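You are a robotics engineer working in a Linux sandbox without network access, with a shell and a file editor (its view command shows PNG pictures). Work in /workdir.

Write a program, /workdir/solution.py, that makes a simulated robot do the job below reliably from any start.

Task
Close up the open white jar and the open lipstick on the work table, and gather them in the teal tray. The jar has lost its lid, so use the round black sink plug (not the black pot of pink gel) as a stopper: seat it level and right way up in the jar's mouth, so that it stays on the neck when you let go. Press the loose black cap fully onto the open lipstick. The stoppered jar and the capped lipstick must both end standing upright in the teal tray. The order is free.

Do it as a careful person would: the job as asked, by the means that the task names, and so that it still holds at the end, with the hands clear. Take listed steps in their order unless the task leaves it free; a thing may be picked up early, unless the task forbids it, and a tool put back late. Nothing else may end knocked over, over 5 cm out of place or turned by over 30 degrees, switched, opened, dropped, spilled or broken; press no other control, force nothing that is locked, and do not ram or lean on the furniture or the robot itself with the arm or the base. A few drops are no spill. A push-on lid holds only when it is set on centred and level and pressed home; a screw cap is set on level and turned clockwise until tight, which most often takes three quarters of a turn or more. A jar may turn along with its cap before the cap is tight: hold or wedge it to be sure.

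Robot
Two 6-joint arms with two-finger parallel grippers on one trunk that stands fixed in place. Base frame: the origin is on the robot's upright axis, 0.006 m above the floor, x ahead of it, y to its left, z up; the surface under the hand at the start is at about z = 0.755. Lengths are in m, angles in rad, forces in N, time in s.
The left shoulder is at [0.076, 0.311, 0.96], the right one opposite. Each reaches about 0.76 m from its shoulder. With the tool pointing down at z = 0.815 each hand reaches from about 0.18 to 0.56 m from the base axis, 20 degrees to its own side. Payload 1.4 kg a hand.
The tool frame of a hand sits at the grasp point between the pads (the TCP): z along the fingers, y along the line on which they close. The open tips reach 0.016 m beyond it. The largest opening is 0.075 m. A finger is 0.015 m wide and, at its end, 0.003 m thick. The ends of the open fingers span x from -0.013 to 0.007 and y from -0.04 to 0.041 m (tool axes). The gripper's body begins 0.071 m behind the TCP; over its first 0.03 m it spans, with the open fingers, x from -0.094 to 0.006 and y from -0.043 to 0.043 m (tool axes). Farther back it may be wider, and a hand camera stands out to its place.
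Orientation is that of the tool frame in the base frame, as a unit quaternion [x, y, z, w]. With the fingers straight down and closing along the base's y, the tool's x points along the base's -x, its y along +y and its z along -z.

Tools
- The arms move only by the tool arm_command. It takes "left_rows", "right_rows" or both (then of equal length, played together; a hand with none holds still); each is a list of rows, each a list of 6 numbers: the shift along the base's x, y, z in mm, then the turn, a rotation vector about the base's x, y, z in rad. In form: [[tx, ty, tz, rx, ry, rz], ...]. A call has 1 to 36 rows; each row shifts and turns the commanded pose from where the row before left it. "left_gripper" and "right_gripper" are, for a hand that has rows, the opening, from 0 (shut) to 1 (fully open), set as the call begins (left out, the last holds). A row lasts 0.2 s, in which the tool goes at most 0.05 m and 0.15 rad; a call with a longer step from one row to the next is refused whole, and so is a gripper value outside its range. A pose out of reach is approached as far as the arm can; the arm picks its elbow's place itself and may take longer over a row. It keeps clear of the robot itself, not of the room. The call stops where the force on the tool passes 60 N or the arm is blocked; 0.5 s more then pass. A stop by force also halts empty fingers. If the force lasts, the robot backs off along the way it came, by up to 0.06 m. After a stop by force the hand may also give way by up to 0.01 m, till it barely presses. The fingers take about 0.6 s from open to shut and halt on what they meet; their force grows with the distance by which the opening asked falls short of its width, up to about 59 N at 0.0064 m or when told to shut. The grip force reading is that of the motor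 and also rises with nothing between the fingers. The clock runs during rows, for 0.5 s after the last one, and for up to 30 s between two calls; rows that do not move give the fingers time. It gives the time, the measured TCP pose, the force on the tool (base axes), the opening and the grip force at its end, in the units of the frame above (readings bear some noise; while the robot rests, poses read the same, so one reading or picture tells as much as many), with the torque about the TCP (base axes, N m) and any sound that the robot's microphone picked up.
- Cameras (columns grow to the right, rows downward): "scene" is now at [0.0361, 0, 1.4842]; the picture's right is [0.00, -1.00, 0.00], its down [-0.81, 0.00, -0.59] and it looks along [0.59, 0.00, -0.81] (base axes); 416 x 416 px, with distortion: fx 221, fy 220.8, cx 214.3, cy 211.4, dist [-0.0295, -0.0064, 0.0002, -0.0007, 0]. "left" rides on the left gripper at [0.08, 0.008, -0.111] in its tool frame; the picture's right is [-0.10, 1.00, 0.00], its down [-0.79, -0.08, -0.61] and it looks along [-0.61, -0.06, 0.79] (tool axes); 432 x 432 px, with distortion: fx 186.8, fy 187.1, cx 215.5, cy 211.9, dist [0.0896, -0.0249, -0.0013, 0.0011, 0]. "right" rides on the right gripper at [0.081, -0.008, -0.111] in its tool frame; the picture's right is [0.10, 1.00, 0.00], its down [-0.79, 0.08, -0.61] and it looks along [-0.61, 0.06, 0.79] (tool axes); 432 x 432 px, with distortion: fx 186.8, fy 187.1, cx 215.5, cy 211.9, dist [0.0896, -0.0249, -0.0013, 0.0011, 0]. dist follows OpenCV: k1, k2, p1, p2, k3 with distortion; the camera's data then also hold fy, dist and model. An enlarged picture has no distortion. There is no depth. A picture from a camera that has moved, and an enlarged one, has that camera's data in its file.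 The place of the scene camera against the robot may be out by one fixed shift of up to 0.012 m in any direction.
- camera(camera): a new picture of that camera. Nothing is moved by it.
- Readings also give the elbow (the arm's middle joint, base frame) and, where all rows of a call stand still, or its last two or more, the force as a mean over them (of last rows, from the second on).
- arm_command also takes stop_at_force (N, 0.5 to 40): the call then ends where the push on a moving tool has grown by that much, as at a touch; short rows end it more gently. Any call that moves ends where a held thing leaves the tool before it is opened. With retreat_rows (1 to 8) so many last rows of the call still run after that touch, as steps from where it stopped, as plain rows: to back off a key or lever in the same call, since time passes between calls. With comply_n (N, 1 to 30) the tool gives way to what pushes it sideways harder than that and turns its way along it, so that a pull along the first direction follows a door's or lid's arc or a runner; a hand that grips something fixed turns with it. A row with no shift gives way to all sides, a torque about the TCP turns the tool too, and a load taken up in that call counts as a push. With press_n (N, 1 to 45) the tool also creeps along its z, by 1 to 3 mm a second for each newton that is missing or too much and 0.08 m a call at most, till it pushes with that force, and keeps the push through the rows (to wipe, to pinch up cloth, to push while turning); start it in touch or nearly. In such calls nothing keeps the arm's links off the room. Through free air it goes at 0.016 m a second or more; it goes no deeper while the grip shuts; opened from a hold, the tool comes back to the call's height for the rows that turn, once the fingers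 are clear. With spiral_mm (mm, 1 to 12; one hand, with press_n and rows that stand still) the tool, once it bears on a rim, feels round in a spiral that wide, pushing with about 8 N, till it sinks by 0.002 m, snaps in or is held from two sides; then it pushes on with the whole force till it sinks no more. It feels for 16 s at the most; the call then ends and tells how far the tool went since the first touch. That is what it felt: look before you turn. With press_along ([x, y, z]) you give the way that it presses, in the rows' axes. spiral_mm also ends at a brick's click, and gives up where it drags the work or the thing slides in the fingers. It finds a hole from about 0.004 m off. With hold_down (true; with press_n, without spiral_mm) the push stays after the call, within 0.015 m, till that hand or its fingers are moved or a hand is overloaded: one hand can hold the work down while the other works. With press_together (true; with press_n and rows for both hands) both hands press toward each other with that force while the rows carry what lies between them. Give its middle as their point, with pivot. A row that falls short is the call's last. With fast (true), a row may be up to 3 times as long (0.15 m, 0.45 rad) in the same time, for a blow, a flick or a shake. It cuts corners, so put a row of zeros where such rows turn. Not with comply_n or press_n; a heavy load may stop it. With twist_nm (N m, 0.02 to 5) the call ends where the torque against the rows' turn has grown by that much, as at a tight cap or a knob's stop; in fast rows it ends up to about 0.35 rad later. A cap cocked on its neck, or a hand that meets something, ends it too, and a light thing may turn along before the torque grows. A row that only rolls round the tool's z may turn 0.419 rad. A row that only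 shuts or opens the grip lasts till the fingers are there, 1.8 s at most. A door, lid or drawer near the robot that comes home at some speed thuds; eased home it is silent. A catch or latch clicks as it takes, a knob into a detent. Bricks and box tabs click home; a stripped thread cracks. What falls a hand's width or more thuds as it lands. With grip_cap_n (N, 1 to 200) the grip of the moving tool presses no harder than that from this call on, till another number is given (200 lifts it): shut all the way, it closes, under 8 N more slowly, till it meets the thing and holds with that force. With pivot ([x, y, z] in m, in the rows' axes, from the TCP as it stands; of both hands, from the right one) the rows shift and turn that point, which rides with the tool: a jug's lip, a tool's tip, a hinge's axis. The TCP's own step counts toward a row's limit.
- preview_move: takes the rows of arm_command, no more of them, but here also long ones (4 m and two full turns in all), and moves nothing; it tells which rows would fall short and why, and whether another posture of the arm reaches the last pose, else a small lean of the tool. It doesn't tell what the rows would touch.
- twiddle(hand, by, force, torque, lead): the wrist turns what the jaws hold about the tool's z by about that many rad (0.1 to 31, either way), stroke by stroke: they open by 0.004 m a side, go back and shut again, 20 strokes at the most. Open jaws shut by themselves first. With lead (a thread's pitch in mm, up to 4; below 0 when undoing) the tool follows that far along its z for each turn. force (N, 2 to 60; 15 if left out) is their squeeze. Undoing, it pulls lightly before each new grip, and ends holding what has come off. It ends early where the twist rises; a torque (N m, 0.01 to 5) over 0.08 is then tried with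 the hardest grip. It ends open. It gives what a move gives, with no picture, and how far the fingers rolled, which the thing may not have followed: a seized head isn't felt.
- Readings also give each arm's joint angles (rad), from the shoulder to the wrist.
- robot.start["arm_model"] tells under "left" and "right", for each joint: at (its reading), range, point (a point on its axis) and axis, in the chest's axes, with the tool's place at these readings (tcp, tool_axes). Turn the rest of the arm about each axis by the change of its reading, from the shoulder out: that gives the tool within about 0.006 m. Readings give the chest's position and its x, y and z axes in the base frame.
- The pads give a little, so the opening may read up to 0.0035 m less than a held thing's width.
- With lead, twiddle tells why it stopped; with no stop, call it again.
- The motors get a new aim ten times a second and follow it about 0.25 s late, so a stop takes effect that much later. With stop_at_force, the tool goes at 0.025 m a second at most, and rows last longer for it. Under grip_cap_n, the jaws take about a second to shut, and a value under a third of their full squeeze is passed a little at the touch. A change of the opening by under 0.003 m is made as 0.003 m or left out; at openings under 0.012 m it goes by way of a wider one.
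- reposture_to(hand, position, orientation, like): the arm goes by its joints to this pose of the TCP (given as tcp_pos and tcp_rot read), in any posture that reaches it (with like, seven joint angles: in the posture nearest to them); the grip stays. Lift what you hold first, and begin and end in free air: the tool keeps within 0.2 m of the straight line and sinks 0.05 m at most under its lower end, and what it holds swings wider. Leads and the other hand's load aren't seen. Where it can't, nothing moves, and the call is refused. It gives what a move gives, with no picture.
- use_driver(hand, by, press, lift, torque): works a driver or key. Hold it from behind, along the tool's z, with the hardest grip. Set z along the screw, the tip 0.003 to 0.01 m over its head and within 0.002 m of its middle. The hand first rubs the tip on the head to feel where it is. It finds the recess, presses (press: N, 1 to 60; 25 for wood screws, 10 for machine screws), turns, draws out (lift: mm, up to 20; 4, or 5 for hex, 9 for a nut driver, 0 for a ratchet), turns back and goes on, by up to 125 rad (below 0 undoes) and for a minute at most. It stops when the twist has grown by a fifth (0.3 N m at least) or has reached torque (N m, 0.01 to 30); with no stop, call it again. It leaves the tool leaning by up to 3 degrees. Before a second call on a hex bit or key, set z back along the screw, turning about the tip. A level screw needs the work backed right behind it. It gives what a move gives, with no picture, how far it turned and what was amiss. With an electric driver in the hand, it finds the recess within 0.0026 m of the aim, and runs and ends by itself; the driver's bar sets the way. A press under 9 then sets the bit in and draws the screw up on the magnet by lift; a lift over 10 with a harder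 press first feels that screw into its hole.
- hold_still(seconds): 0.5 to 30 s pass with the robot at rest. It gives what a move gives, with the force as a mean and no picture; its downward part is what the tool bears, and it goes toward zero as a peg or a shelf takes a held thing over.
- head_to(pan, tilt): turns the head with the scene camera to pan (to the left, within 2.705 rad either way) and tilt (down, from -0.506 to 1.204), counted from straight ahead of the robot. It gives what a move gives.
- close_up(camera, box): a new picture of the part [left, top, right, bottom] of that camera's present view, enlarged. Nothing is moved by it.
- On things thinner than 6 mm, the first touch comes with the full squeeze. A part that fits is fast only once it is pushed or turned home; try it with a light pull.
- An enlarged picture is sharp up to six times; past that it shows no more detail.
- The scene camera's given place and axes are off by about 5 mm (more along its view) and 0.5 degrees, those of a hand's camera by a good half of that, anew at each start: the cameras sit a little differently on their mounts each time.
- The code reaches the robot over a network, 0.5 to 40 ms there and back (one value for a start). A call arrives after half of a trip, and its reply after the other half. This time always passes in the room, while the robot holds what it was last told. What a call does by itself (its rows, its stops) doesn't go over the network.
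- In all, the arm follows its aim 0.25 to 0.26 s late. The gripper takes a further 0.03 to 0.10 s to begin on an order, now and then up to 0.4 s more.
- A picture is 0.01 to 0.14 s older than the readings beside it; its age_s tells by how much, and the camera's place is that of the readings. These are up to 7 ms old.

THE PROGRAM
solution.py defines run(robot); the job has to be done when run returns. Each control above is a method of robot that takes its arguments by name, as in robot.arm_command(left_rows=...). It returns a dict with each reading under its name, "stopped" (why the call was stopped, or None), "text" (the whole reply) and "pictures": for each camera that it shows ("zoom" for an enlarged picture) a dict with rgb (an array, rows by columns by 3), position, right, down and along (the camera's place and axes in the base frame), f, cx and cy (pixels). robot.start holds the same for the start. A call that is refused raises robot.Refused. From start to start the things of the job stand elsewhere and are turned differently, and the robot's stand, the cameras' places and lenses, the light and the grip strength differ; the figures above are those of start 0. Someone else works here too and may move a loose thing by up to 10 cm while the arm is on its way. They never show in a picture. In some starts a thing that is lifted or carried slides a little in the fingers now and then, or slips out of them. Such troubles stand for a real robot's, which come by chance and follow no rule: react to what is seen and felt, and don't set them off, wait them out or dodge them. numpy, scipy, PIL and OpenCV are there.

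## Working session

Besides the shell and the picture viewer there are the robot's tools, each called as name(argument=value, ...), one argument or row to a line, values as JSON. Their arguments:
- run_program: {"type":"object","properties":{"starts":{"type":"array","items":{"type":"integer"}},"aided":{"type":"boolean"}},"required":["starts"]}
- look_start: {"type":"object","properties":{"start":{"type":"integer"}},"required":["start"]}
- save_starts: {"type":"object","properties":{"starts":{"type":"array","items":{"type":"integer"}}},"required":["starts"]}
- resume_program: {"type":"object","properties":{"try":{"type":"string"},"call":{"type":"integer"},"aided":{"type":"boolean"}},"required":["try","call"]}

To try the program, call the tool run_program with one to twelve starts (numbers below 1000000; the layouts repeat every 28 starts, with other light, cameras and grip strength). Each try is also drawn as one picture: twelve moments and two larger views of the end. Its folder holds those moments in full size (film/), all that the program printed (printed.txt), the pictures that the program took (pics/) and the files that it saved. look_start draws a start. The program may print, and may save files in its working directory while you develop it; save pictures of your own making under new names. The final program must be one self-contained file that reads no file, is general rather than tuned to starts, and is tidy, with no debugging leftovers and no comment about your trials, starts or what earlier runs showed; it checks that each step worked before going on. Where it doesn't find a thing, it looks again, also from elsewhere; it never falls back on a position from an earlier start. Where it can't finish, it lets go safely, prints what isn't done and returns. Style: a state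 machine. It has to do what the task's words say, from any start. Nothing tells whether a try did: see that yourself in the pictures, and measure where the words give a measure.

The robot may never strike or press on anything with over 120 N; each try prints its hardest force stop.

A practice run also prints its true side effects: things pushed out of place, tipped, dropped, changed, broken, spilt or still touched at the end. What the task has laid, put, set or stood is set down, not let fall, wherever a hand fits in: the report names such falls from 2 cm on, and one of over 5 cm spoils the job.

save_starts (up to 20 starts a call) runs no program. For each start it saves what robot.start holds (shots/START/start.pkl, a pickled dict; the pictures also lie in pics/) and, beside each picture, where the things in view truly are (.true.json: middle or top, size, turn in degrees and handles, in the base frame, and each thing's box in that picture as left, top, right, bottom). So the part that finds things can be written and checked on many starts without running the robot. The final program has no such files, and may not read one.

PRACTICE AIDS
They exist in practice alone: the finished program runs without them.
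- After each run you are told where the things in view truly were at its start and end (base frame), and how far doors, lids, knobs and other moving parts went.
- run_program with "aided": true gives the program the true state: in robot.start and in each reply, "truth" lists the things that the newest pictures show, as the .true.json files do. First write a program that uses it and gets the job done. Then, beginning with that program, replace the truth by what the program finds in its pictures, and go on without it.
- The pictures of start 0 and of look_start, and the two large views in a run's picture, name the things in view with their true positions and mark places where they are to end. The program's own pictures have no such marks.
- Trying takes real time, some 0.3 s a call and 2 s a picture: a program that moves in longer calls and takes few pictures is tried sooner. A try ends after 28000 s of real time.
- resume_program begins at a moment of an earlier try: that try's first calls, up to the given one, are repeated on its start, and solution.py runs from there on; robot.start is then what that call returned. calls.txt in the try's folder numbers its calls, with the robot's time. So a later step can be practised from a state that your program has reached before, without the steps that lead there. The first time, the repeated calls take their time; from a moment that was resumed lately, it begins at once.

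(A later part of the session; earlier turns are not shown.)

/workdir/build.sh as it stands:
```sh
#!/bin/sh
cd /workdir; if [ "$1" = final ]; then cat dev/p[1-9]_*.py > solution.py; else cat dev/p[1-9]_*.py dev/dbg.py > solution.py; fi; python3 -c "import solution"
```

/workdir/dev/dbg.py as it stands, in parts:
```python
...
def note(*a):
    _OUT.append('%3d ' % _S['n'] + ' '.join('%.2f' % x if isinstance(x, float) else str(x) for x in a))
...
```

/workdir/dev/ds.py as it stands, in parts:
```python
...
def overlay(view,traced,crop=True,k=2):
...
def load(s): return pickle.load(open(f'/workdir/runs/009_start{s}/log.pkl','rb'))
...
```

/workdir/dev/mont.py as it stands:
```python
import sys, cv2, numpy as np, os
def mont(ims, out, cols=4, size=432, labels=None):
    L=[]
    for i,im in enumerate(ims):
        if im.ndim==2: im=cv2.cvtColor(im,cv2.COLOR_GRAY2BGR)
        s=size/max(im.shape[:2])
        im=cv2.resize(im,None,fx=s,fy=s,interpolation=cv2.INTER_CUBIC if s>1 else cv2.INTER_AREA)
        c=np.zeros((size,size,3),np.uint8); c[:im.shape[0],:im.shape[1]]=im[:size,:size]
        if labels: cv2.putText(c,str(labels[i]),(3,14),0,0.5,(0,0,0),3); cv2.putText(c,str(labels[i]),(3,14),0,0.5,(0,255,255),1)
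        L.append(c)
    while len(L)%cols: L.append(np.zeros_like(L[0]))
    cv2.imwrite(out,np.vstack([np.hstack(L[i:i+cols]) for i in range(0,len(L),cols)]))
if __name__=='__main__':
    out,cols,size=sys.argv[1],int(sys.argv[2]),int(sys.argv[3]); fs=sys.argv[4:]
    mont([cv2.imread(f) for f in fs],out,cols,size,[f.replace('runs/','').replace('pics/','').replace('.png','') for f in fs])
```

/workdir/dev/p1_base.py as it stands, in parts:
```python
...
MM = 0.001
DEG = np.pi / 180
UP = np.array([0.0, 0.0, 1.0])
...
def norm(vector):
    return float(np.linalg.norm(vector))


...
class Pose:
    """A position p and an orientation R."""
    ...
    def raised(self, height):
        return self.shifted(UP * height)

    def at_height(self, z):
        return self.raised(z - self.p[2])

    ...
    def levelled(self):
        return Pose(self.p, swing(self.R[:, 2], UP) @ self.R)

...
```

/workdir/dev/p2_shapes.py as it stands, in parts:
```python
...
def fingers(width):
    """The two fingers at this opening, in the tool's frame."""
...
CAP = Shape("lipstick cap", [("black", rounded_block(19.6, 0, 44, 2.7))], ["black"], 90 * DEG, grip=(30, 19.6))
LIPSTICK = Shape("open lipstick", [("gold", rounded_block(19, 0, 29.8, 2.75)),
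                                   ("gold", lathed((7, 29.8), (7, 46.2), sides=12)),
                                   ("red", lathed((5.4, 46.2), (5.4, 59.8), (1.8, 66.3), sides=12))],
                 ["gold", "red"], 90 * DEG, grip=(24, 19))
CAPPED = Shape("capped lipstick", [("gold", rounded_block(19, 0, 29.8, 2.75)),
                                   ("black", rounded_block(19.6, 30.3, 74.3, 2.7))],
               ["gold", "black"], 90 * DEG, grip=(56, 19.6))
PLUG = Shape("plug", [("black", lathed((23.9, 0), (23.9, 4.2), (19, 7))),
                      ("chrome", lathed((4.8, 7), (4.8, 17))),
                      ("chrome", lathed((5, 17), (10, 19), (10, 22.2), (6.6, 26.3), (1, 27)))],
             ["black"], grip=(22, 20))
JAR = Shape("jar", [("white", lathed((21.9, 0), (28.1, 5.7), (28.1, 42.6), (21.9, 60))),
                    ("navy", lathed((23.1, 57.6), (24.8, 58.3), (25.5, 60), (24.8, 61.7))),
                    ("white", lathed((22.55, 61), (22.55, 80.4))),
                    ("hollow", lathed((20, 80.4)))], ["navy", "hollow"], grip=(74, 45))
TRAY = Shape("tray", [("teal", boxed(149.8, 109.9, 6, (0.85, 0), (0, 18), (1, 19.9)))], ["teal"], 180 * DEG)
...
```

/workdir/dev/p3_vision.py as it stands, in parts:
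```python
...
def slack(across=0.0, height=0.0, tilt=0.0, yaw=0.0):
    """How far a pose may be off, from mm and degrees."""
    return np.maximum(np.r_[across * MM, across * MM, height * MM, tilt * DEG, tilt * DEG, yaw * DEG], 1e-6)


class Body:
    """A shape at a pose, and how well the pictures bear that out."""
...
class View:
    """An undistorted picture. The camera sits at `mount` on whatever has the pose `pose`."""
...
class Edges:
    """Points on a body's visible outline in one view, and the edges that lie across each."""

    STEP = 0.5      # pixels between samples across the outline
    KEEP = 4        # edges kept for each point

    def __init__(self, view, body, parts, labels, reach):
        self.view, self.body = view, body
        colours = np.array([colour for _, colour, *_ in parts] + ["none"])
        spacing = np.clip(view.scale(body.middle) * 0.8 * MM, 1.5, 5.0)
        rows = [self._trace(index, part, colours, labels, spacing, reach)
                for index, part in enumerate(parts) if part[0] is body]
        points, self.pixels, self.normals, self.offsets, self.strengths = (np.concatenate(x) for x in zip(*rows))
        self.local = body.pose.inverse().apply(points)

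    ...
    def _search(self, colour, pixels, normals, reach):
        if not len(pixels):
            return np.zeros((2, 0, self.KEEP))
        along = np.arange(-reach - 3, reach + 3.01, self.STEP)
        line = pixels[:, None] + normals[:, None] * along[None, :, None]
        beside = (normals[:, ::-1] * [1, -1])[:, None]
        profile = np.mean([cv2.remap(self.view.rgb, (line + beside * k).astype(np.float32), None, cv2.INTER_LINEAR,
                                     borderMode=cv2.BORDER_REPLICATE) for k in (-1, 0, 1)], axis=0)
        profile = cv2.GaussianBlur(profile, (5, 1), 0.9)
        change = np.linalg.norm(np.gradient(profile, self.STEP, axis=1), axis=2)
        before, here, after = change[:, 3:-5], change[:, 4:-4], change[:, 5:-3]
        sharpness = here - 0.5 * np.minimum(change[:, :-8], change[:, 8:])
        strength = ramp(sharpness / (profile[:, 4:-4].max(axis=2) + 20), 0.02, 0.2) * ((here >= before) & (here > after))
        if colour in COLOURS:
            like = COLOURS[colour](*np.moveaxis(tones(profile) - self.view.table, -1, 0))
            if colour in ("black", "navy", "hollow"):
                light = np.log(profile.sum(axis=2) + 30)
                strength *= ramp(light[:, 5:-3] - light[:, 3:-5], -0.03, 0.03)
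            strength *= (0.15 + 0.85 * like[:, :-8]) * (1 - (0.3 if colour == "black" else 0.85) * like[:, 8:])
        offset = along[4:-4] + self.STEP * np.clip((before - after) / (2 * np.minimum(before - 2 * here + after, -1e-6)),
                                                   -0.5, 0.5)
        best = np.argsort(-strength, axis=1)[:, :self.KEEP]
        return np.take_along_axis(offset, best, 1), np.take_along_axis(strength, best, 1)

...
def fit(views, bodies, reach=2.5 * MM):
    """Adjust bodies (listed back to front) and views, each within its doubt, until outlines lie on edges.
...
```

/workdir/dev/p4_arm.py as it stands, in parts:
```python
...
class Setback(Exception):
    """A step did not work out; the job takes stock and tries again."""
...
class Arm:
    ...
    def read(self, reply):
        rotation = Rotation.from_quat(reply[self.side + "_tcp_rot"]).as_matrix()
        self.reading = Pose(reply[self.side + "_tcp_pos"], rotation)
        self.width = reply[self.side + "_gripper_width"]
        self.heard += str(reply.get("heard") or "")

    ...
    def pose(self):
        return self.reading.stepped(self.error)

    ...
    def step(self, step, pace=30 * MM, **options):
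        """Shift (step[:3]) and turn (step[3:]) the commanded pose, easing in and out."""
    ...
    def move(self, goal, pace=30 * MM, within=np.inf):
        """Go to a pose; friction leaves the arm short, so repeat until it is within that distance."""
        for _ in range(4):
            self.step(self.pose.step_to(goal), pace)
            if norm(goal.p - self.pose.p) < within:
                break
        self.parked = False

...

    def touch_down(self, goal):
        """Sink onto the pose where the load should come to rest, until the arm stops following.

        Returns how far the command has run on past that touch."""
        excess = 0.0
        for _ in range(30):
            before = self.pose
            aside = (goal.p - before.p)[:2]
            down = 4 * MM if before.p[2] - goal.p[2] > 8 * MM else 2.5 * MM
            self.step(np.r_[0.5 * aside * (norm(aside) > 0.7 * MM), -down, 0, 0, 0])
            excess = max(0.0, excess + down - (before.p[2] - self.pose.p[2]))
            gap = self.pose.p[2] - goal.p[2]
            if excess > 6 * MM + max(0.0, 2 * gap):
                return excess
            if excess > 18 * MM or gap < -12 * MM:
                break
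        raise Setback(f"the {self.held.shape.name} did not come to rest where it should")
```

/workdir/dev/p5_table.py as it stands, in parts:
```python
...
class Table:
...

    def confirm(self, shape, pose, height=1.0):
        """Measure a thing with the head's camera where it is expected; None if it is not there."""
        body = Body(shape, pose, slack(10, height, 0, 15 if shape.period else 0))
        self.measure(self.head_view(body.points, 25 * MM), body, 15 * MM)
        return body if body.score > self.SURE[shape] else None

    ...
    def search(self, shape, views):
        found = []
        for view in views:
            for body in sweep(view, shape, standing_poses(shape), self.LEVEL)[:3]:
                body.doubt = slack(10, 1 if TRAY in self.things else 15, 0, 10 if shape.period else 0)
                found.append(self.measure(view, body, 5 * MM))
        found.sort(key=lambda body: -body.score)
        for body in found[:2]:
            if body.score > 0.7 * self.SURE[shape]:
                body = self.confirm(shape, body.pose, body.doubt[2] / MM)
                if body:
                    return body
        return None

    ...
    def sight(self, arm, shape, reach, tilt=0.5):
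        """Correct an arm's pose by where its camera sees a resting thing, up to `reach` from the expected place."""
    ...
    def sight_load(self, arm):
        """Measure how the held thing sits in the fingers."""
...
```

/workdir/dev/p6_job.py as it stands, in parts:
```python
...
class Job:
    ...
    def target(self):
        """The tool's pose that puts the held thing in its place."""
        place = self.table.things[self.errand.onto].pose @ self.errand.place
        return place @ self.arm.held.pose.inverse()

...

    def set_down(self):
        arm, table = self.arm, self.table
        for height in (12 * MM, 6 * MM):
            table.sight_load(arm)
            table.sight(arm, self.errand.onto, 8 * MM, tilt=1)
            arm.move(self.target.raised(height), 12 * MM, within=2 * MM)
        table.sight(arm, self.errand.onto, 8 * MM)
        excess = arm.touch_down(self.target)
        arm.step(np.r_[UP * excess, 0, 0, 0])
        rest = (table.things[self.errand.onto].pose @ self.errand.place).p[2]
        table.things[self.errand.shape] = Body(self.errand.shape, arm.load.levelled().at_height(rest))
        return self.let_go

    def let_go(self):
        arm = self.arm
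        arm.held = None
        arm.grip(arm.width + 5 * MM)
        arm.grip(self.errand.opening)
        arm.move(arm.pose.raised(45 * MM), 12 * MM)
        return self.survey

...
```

```bash
cd /workdir && grep -v ' true ' runs/014_start0/notes.txt | head -125 | cut -c1-150 | sed 's/  */ /g'
```

```text
 9 confirm tray m0.95 s0.96 (array([363.3, 39.5, 759.7]), 74, 0)
 10 confirm jar m0.62 s0.99 (array([491.8, -62.2, 763.7]), 0, 0)
 11 confirm plug m0.92 s0.95 (array([ 406.9, -201.3, 757.6]), 0, 0)
 12 confirm open l m0.76 s0.97 (array([425.4, 239. , 759.1]), -2, 0)
 13 confirm lipsti m0.78 s1.00 (array([433.5, 185.1, 759.5]), -3, 0)
 13 == survey over 5.20
 13 ERRAND lipstick cap left [(-93, 22, 25), (-2, 22, 98)]
 16 calib finger m0.31 s0.97 [ 79.8 5.8 -107.7]
 18 sight left lipsti m0.78 s1.00 err [-6. 10.3 8.4 -0. -3.5 0.3] d [-6. 10.3 8.4 -0. -3.5 0.3]
 21 sight left lipsti m0.77 s1.00 err [-6.1 11.4 7.1 0.3 -3.7 0.6] d [-0. 1.2 -1.3 0.4 -0.2 0.3]
 24 sight left lipsti m0.68 s1.00 err [-5.8 12.1 7.8 1.2 -3.9 0.4] d [ 0.3 0.7 0.7 0.9 -0.2 -0.2]
 29 sight left lipsti m0.71 s1.00 err [-6.3 10.6 7.8 2. -4. 0.3] d [-0.6 -1.5 -0. 0.8 -0.1 -0.1]
 29 == approach over 21.80
 32 load lipsti m0.66 s1.00 w 19.20 d [-0.2 -1.2 -0.4 0.2 -1.2 0.2] tilt 1.24
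 32 == take over 26.30
 36 load lipsti m0.90 s0.99 w 19.20 d [ 0.4 -0. -0.2 0. 0.8 -0. ] tilt 4.90
 37 sight left open l m0.83 s0.99 err [-11.7 11.7 11.5 -1.2 -3.3 0.3] d [-5.4 1.1 3.7 -3.2 0.7 -0. ]
 39 == carry over 35.60
 42 sight right open l m0.78 s0.98 err [ 0.1 -2.6 -1.9 1.3 -1.2 3.5] d [ 0.1 -2.6 -1.9 1.3 -1.2 3.5]
 44 pair open l m0.81 s0.92 lipsti m0.90 s0.84 d [ 0.8 -0.1 -1.1 0.4 2.9 1.5]
 45 thread 80.78 [-2.8 -2.9] tilt 0.00 4.12 down 6.00 ex 0.00
 47 pair open l m0.79 s0.99 lipsti m0.94 s0.97 d [-0.9 -0.2 2.4 0.5 0.6 0.1]
 48 thread 70.75 [0.8 1.7] tilt 0.00 1.51 down 6.00 ex 0.00
 50 pair open l m0.81 s0.99 lipsti m0.93 s0.98 d [-0.1 0. -0.1 0. -0. -0.2]
 51 thread 66.58 [-0. 0.9] tilt 0.00 0.12 down 6.00 ex 0.00
 53 pair open l m0.81 s0.99 lipsti m0.93 s0.97 d [ 0. 0. -0.1 0. -0.1 -0. ]
 54 thread 64.23 [-1.2 1.1] tilt 0.15 0.86 down 6.00 ex 3.20
 56 pair open l m0.82 s0.99 lipsti m0.93 s0.98 d [ 0. -0. -0. -0. -0.1 -0.1]
 57 thread 61.84 [-1.6 1.2] tilt 0.18 1.48 down 6.00 ex 4.20
 59 pair open l m0.80 s0.99 lipsti m0.92 s0.97 d [ 0.8 0.2 -2.1 -0.3 -0.3 -0.5]
 60 thread 57.27 [-0.5 0.5] tilt 0.90 1.91 down 6.00 ex 3.80
 62 pair open l m0.80 s0.99 lipsti m0.84 s1.00 d [-0.7 -0.1 1.8 -0.1 -0.3 0.1]
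 63 thread 50.86 [-0.3 0.4] tilt 0.72 2.03 down 4.66 ex 4.06
 65 pair open l m0.94 s1.00 lipsti m0.92 s0.98 d [ 0.1 0. -0. -0.1 0.1 -0.2]
 66 thread 46.28 [0.4 0.3] tilt 0.71 2.00 down 3.00 ex 3.56
 68 pair open l m0.94 s1.00 lipsti m0.92 s0.98 d [-0.1 -0. 0.1 0.1 -0.1 -0.1]
 68 == thread_cap over 49.10
 74 HEARD snap STOP None 0.02 0.08
 78 == press_cap over 57.80
 81 == let_go over 61.60
 85 confirm tray m0.96 s0.93 (array([363.4, 39.6, 759.6]), 74, 0)
 86 confirm jar m0.62 s0.99 (array([491.3, -62.1, 764.5]), 0, 0)
 87 confirm plug m0.92 s0.95 (array([ 407.7, -201.6, 756.2]), 0, 0)
 88 confirm capped m0.79 s0.99 (array([432.1, 239.4, 758.4]), 88, 0)
 88 == survey over 70.70
 88 ERRAND jar right [(30, 22, 83), (44, 22, 116)]
 91 calib finger m0.32 s0.77 [ 78. -6.9 -113. ]
 93 sight right jar m0.73 s0.99 err [-6.6 11.5 7.1 -1.9 0.6 3.1] d [-1.5 2.2 0.4 0.6 3.2 0.1]
 97 sight right jar m0.73 s0.97 err [-6.8 11.7 6.5 -2. 0.7 3.1] d [-0.2 0.3 -0.7 -0.1 0. -0. ]
100 sight right jar m0.68 s0.95 err [-6.4 12.1 7.8 -1.9 0.4 3.1] d [ 0.4 0.4 1.3 0.1 -0.2 -0. ]
105 sight right jar m0.63 s0.94 err [-6.8 12.5 7.4 -2. 0.5 3.1] d [-0.4 0.3 -0.4 -0. 0. 0. ]
105 == approach over 88.20
108 load jar m0.67 s0.93 w 45.10 d [ 0.1 1.1 0.1 0.1 -0. -0. ] tilt 0.10
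108 == take over 92.10
112 load jar m0.67 s0.95 w 45.10 d [-0. 0. 0. 0. 0. -0.] tilt 0.49
113 sight right tray m0.61 s0.77 err [-2. -5. 2.2 0.6 0.8 3.1] d [ 4.7 -17.5 -5.2 2.6 0.3 0. ]
115 == carry over 99.60
116 load jar m0.73 s0.95 w 45.10 d [ 0. -0. 0. 0. 0. -0.] tilt 0.43
117 sight right tray m0.65 s0.79 err [-3.4 -4.1 2.4 0.8 -0.1 3.5] d [-1.4 0.9 0.2 0.1 -0.9 0.4]
120 load jar m0.73 s0.95 w 45.10 d [ 0. -0. -0. -0. 0. 0.] tilt 0.34
121 sight right tray m0.63 s0.76 err [-4.5 -2.1 2.9 0.3 0.1 3.9] d [-1.1 2. 0.6 -0.5 0.2 0.4]
126 sight right tray m0.62 s0.73 err [-3.3 -2. 3.4 -0.1 1.3 3.7] d [ 1.2 0.2 0.5 -0.3 1.2 -0.1]
133 == set_down over 110.20
136 == let_go over 114.00
139 confirm tray m0.88 s0.92 (array([363.3, 39.6, 759.7]), 74, 0)
140 confirm jar m0.60 s0.98 (array([355.4, 22.3, 767.4]), 14, 0)
141 confirm plug m0.92 s0.95 (array([ 408.2, -201.9, 755.1]), 0, 0)
142 confirm capped m0.80 s1.00 (array([432.4, 239.6, 757.9]), 88, 0)
142 == survey over 119.10
142 ERRAND plug right [(15, 22, 56), (44, 22, 83)]
146 sight right plug m0.91 s0.99 err [-3.1 9.8 0.1 -1.4 -0.5 3.7] d [ 0.2 11.7 -3.3 -1.3 -1.8 -0. ]
148 sight right plug m0.90 s0.98 err [-2.3 11.3 0. -1.2 -0.3 3.7] d [ 0.9 1.5 -0.1 0.1 0.3 0. ]
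150 sight right plug m0.92 s0.97 err [-1.6 11.7 -0.1 -1.2 -0.2 3.7] d [ 0.6 0.4 -0.1 0. 0.1 0. ]
152 sight right plug m0.92 s0.97 err [-1.4 11.7 -0.1 -1.2 -0.2 3.7] d [ 0.3 0. -0. 0.1 -0. -0. ]
152 == approach over 130.40
155 load plug m0.90 s0.95 w 19.20 d [ 0.1 0.2 -0.2 -0.2 0.2 0.1] tilt 0.29
155 == take over 134.30
159 load plug m0.67 s0.94 w 19.20 d [ 1.5 0. 4. 0. -0.3 -0. ] tilt 1.09
160 sight right jar m0.73 s0.97 err [-3. 9.3 4.2 -2.6 0. 3.7] d [-1.6 -2.5 4.3 -1.4 0.2 0. ]
161 == carry over 142.90
162 load plug m0.62 s0.94 w 19.20 d [-0. -0. 0.1 -0. -0. 0. ] tilt 0.42
163 sight right jar m0.70 s0.97 err [-2.8 9.1 4.6 -2.5 0.1 3.7] d [ 0.2 -0.1 0.3 0. 0. 0. ]
165 load plug m0.64 s0.94 w 19.20 d [ 0. 0. -0. 0. 0. -0.] tilt 0.13
166 sight right jar m0.58 s0.93 err [-2.8 9.2 4.4 -2.6 -0.1 3.7] d [ 0. 0. -0.2 -0.1 -0.1 -0. ]
168 sight right jar m0.38 s0.95 err [-2.6 8.7 4.4 -2.6 -0.1 3.7] d [ 0.2 -0.4 0.1 -0. -0.1 -0. ]
175 == set_down over 150.00
178 == let_go over 154.10
181 confirm tray m0.94 s0.96 (array([363.3, 39.6, 759.8]), 74, 0)
182 confirm jar m0.66 s0.96 (array([356.8, 23.9, 767.2]), 14, 0)
183 confirm plug m0.86 s0.93 (array([358. , 22.1, 844. ]), 29, 0)
184 confirm capped m0.80 s1.00 (array([432.6, 239.7, 757.5]), 88, 0)
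184 == survey over 159.20
184 ERRAND plug left [(-46, 22, 8), (-46, 22, 85)]
188 sight left plug m0.91 s0.97 err [-11.4 8.4 5.7 -2.6 -2.9 0. ] d [-0.1 -3.2 -5. -1.3 -0.2 0. ]
191 sight left plug m0.92 s0.99 err [-10.7 8.1 5.8 -2.8 -2.6 0. ] d [ 0.7 -0.3 0.2 -0.2 0.3 0. ]
193 sight left plug m0.92 s0.98 err [-9.8 8.9 5.7 -2.5 -2.4 0. ] d [ 0.9 0.7 -0.2 0.3 0.2 -0. ]
195 sight left plug m0.92 s0.97 err [-9.2 9.7 5.8 -2.3 -2.6 0. ] d [ 0.6 0.8 0.2 0.2 -0.1 -0. ]
200 sight left plug m0.92 s0.96 err [-8.5 10. 5.7 -2.4 -2.4 0. ] d [ 0.6 0.3 -0.2 -0.1 0.2 0. ]
200 == approach over 174.40
203 load plug m0.92 s0.95 w 20.00 d [ 0.3 -1.9 -0.2 0.7 0.3 -0.3] tilt 0.86
203 == take over 177.80
207 load plug m0.64 s0.97 w 20.00 d [-0. -0. 0.1 -0.1 0. 0. ] tilt 0.72
208 sight left jar m0.60 s0.95 err [-8.1 8.2 7.8 -1.3 -1.5 0. ] d [ 0.4 -1.8 2.2 1.1 0.9 -0. ]
209 == carry over 181.20
210 load plug m0.60 s0.97 w 20.00 d [ 0. 0. -0. 0. 0. -0.] tilt 0.23
211 sight left jar m0.52 s0.94 err [-9.3 8.1 7.4 -1.4 -1.5 0. ] d [-1.2 -0.1 -0.5 -0. -0. 0. ]
214 load plug m0.59 s0.98 w 20.00 d [-0. -0. 0. -0. -0. 0.] tilt 0.23
215 sight left jar m0.50 s0.95 err [-9.5 7.2 8.5 -1.4 -1.7 0. ] d [-0.2 -0.8 1.1 -0. -0.2 -0. ]
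218 sight left jar m0.32 s0.94 err [-9.5 7.6 8.9 -1.4 -1.8 0. ] d [ 0.1 0.3 0.4 -0. -0.1 -0. ]
225 == set_down over 190.00
228 == let_go over 193.80
231 confirm tray m0.94 s0.95 (array([363.3, 39.5, 760. ]), 74, 0)
232 confirm jar m0.64 s0.96 (array([355.6, 22.6, 766.7]), 14, 0)
233 confirm plug m0.84 s0.91 (array([357.8, 24.1, 843.7]), 29, 0)
234 confirm capped m0.80 s1.00 (array([432.8, 239.8, 757.2]), 88, 0)
234 == survey over 198.50
234 ERRAND plug left [(-46, 22, 8), (-46, 22, 84)]
238 sight left plug m0.88 s0.95 err [-10. 9.9 6. -2.6 -2.9 0. ] d [-0.5 2.4 -2.9 -1.2 -1. 0. ]
241 sight left plug m0.90 s1.00 err [-9.6 9.1 5.7 -2.7 -2.7 0. ] d [ 0.4 -0.8 -0.3 -0.1 0.2 0. ]
243 sight left plug m0.91 s0.96 err [-8.9 9.5 5.5 -2.5 -2.6 0. ] d [ 0.7 0.4 -0.2 0.2 0.1 -0. ]
245 sight left plug m0.92 s0.97 err [-8.9 9.4 5.6 -2.5 -2.5 0. ] d [-0. -0.1 0. 0. 0.1 0. ]
245 == approach over 210.90
248 load plug m0.92 s0.97 w 20.00 d [-0.7 0.2 0.6 0.2 0.2 -0.1] tilt 0.32
248 == take over 214.80
252 load plug m0.64 s0.96 w 20.00 d [-0. -0. 0.1 0. 0. -0. ] tilt 0.42
```

```bash
cd /workdir && export OMP_NUM_THREADS=1 && cat > dev/replay.py <<'EOF'
"""python3 dev/replay.py RUN call call ...  -> /tmp/m.png with the (last) fit made at each call, redone with the present code"""
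import sys; sys.path.insert(0,'/workdir/dev')
from ds import *
cv2.setNumThreads(1)
SHN={s.name:s for s in (CAP,LIPSTICK,CAPPED,PLUG,JAR,TRAY)}
def loadrun(r): return pickle.load(open(f'/workdir/runs/{r}/log.pkl','rb'))
def mkview(P,i,pose,mount,doubt):
    p=dict(P[i]); p['rgb']=cv2.imdecode(p['jpg'],1); return View(p,Pose(*pose),Pose(*mount),doubt,p['tone'])
def rebuild(e,P):
    return [mkview(P,*v) for v in e['views']],[Body(SHN.get(n) or fingers(w),Pose(*p),d) for n,p,d,w in e['bodies']]
if __name__=='__main__':
    ims=[];lab=[]
    for a in sys.argv[1:]:
        if 'start' in a: L,P=loadrun(a); continue
        e=[e for e in L if e['n']==int(a)][-1]; V,B=rebuild(e,P); tr=fit(V,B,e['reach'])
        for v in V: ims.append(overlay(v,tr,False,1)); lab.append(a)
    mont(ims,'/tmp/m.png',min(4,len(ims)),400,lab)
EOF
python3 dev/replay.py 014_start0 44 59 62 113 168 183 140 88 137; awk '$1>=152 && $1<=178' runs/014_start0/notes.txt | grep true; awk '$1>=66 && $1<=82' runs/014_start0/notes.txt | grep true
```

```text
156    true plug 404 -217 867 y-96 t2
157    true plug 409 -216 879 y-96 t0
158    true plug 362 3 880 y-66 t1
161    true plug 363 8 871 y-65 t2
164    true plug 361 6 866 y-65 t1
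167    true plug 361 6 859 y-65 t2
169    true plug 361 6 858 y-65 t2
170    true plug 361 6 855 y-65 t2
171    true plug 361 6 853 y-65 t2
174    true jar 364 10 798 y13 t0 | plug 363 8 853 y-65 t2
175    true jar 364 10 799 y13 t0 | plug 362 8 853 y-65 t2
176    true jar 364 10 798 y13 t0 | plug 363 8 852 y-65 t0
 66    true cap 433 224 818 y178 t1
 69    true lip 433 224 788 y86 t0 | cap 433 224 814 y178 t0
 70    true lip 434 224 788 y86 t3 | cap 435 224 811 y178 t1
 71    true lip 435 225 787 y86 t0 | cap 435 225 808 y178 t1
 72    true lip 437 224 787 y86 t0 | cap 437 224 808 y178 t1
 74    true lip 438 224 788 y86 t0 | cap 437 224 807 y178 t1
 75    true lip 438 224 788 y86 t1
 76    true cap 437 224 807 y178 t2
 77    true cap 438 224 807 y178 t2
 79    true lip 439 224 787 y86 t0 | cap 439 224 807 y178 t0Traceback (most recent call last):
  File "/workdir/dev/replay.py", line 15, in <module>
    e=[e for e in L if e['n']==int(a)][-1]; V,B=rebuild(e,P); tr=fit(V,B,e['reach'])
      ~~~~~~~~~~~~~~~~~~~~~~~~~~~~~~~~^^^^
IndexError: list index out of range
```

```bash
cd /workdir && export OMP_NUM_THREADS=1 && python3 dev/replay.py 014_start0 44 59 62 113 168 183 140 88 159
```

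```text
(no output)
```

View /tmp/m.png

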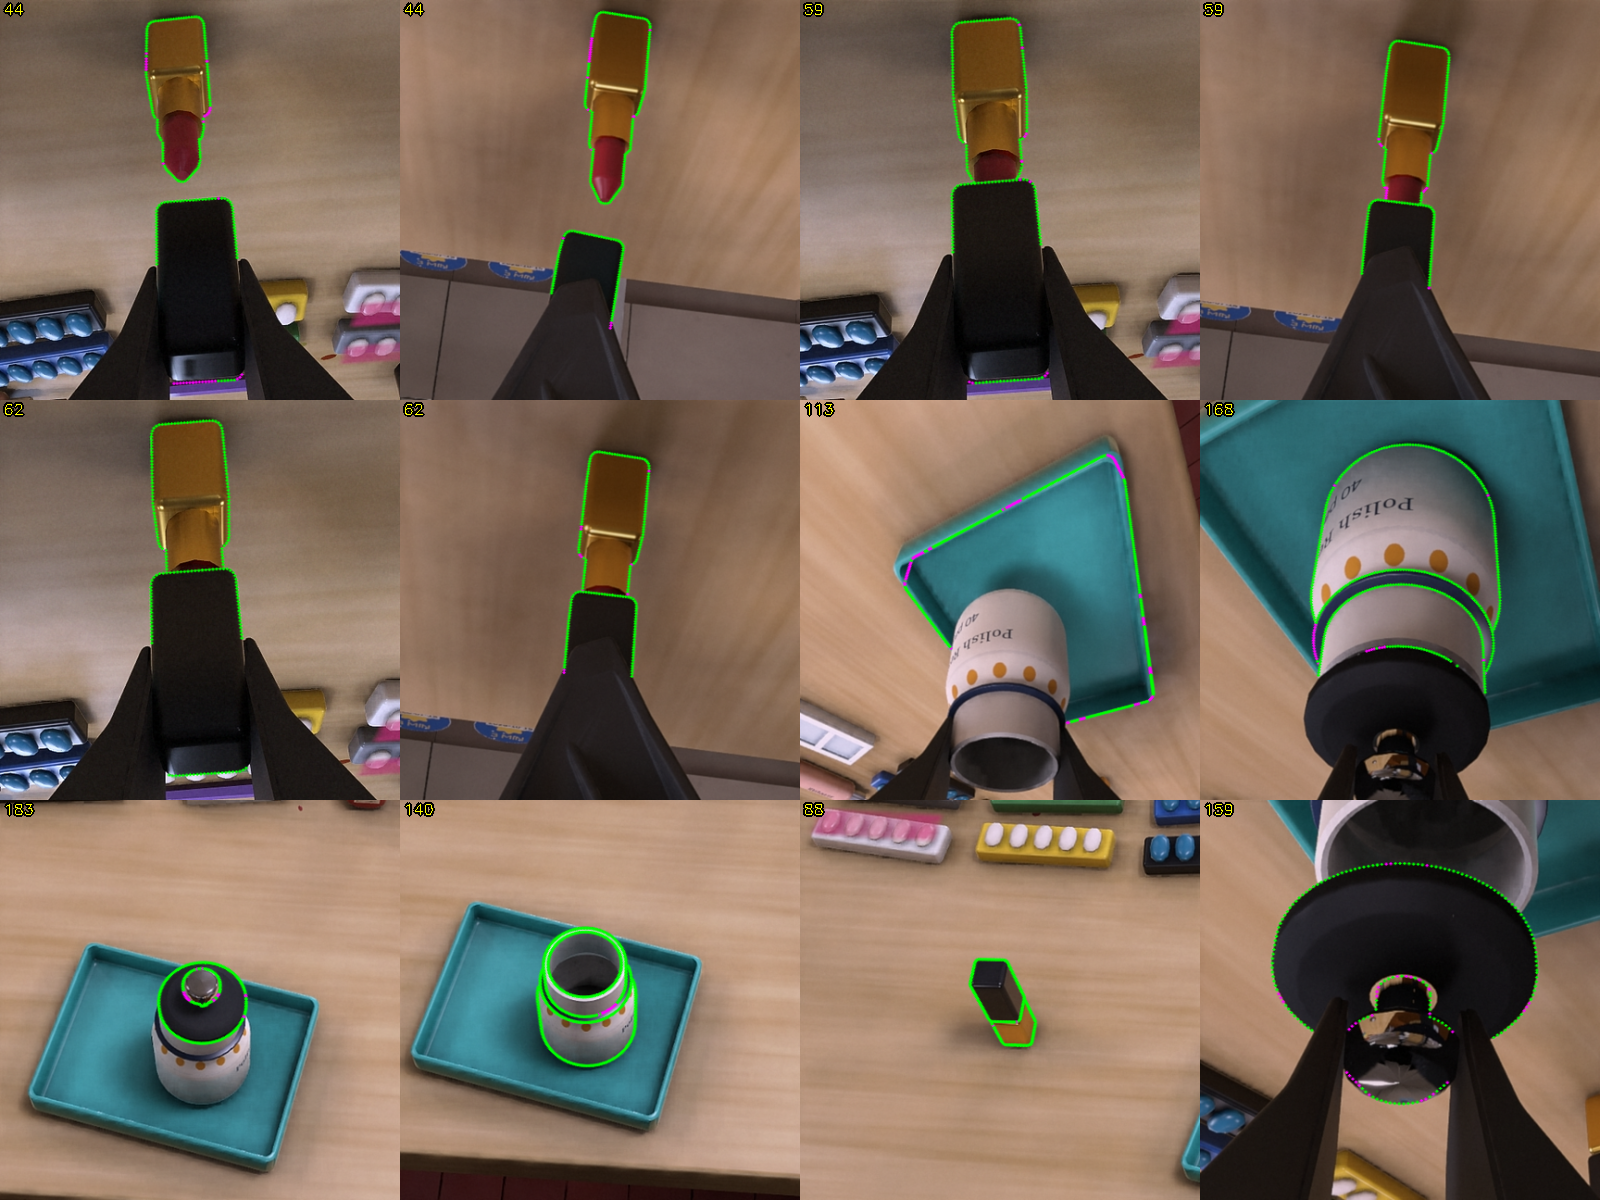

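```bash
cd /workdir && cat > dev/ed.py <<'EOF'
def sub(f, a, b):
    import glob
    f = glob.glob('/workdir/dev/%s*.py' % f)[0]; s = open(f).read()
    assert s.count(a) == 1, (f, s.count(a), a[:60]); open(f, 'w').write(s.replace(a, b))
def block(f, a, z, b):
    """replace from a up to (not including) z"""
    import glob
    f = glob.glob('/workdir/dev/%s*.py' % f)[0]; s = open(f).read()
    assert s.count(a) == 1, (f, s.count(a), a[:60]); i = s.index(a); j = s.index(z, i+1) if z else len(s)
    open(f, 'w').write(s[:i]+b+s[j:])
EOF
python3 - <<'EOF'
import sys; sys.path.insert(0,'dev')
from ed import *
sub('p3','''(1 - (0.3 if colour == "black" else 0.85) * like[:, 8:])''','''(1 - self.ALONE.get(colour, 0.85) * like[:, 8:])''')
sub('p3','''    KEEP = 4        # edges kept for each point
''','''    KEEP = 4        # edges kept for each point
    ALONE = {"black": 0.3, "teal": 1.0}     # how surely a colour does not go on beyond the outline
''')
sub('p5','def confirm(self, shape, pose, height=1.0):','def confirm(self, shape, pose, height=0.0):')
sub('p5','slack(10, 1 if TRAY','slack(10, 0 if TRAY')
block('p4','    def touch_down',None,'''    def align(self, goal):
        """Creep sideways until the tool is right above a pose."""
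        for _ in range(7):
            aside = (goal.p - self.pose.p)[:2]
            if norm(aside) < 1 * MM:
                break
            self.step(np.r_[0.9 * aside, 0, 0, 0, 0])

    def touch_down(self, goal):
        """Sink onto the pose where the load should come to rest, until the arm stops following.

        Returns how far the command has run on past that touch."""
        excess, gap = 0.0, self.pose.p[2] - goal.p[2]
        while excess < 18 * MM and gap > -12 * MM:
            if gap > 1.5 * MM:
                self.align(goal)
            down = 4 * MM if gap > 7 * MM else 2.5 * MM
            self.step(np.r_[0, 0, -down, 0, 0, 0])
            sunk, gap = gap - (self.pose.p[2] - goal.p[2]), self.pose.p[2] - goal.p[2]
            excess = max(0.0, excess + down - sunk)
            if excess > 4.5 * MM + max(0.0, 2 * gap):
                return excess
        raise Setback(f"the {self.held.shape.name} did not come to rest where it should")

''')
block('p6','    def set_down','    def let_go','''    def set_down(self):
        arm, table, shape, onto = self.arm, self.table, self.errand.shape, self.errand.onto
        for tolerance in np.array([1.5, 2, 3] if onto is JAR else [8, 10]) * MM:
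            for height in (12 * MM, 5 * MM):
                table.sight_load(arm)
                table.sight(arm, onto, 8 * MM, tilt=1)
                arm.move(self.target.raised(height), 12 * MM, within=3 * MM)
            table.sight(arm, onto, 8 * MM)
            arm.step(np.r_[UP * arm.touch_down(self.target), 0, 0, 0])
            table.sight_load(arm)
            table.sight(arm, onto, 8 * MM)
            note('rest', (self.target.p - arm.pose.p) * 1000, arm.load.tilt / DEG)
            place = table.things[onto].pose @ self.errand.place
            if norm((place.p - arm.load.p)[:2]) < tolerance and arm.load.tilt < 5 * DEG:
                table.things[shape] = Body(shape, arm.load.levelled().at_height(place.p[2]))
                return self.let_go
            arm.move(arm.pose.raised(18 * MM), 12 * MM, within=5 * MM)
        raise Setback(f"cannot seat the {shape.name} on the {onto.name}")

''')
EOF
./build.sh; export OMP_NUM_THREADS=1; python3 dev/replay.py 014_start0 113 117 121 126
```

```text
(no output)
```

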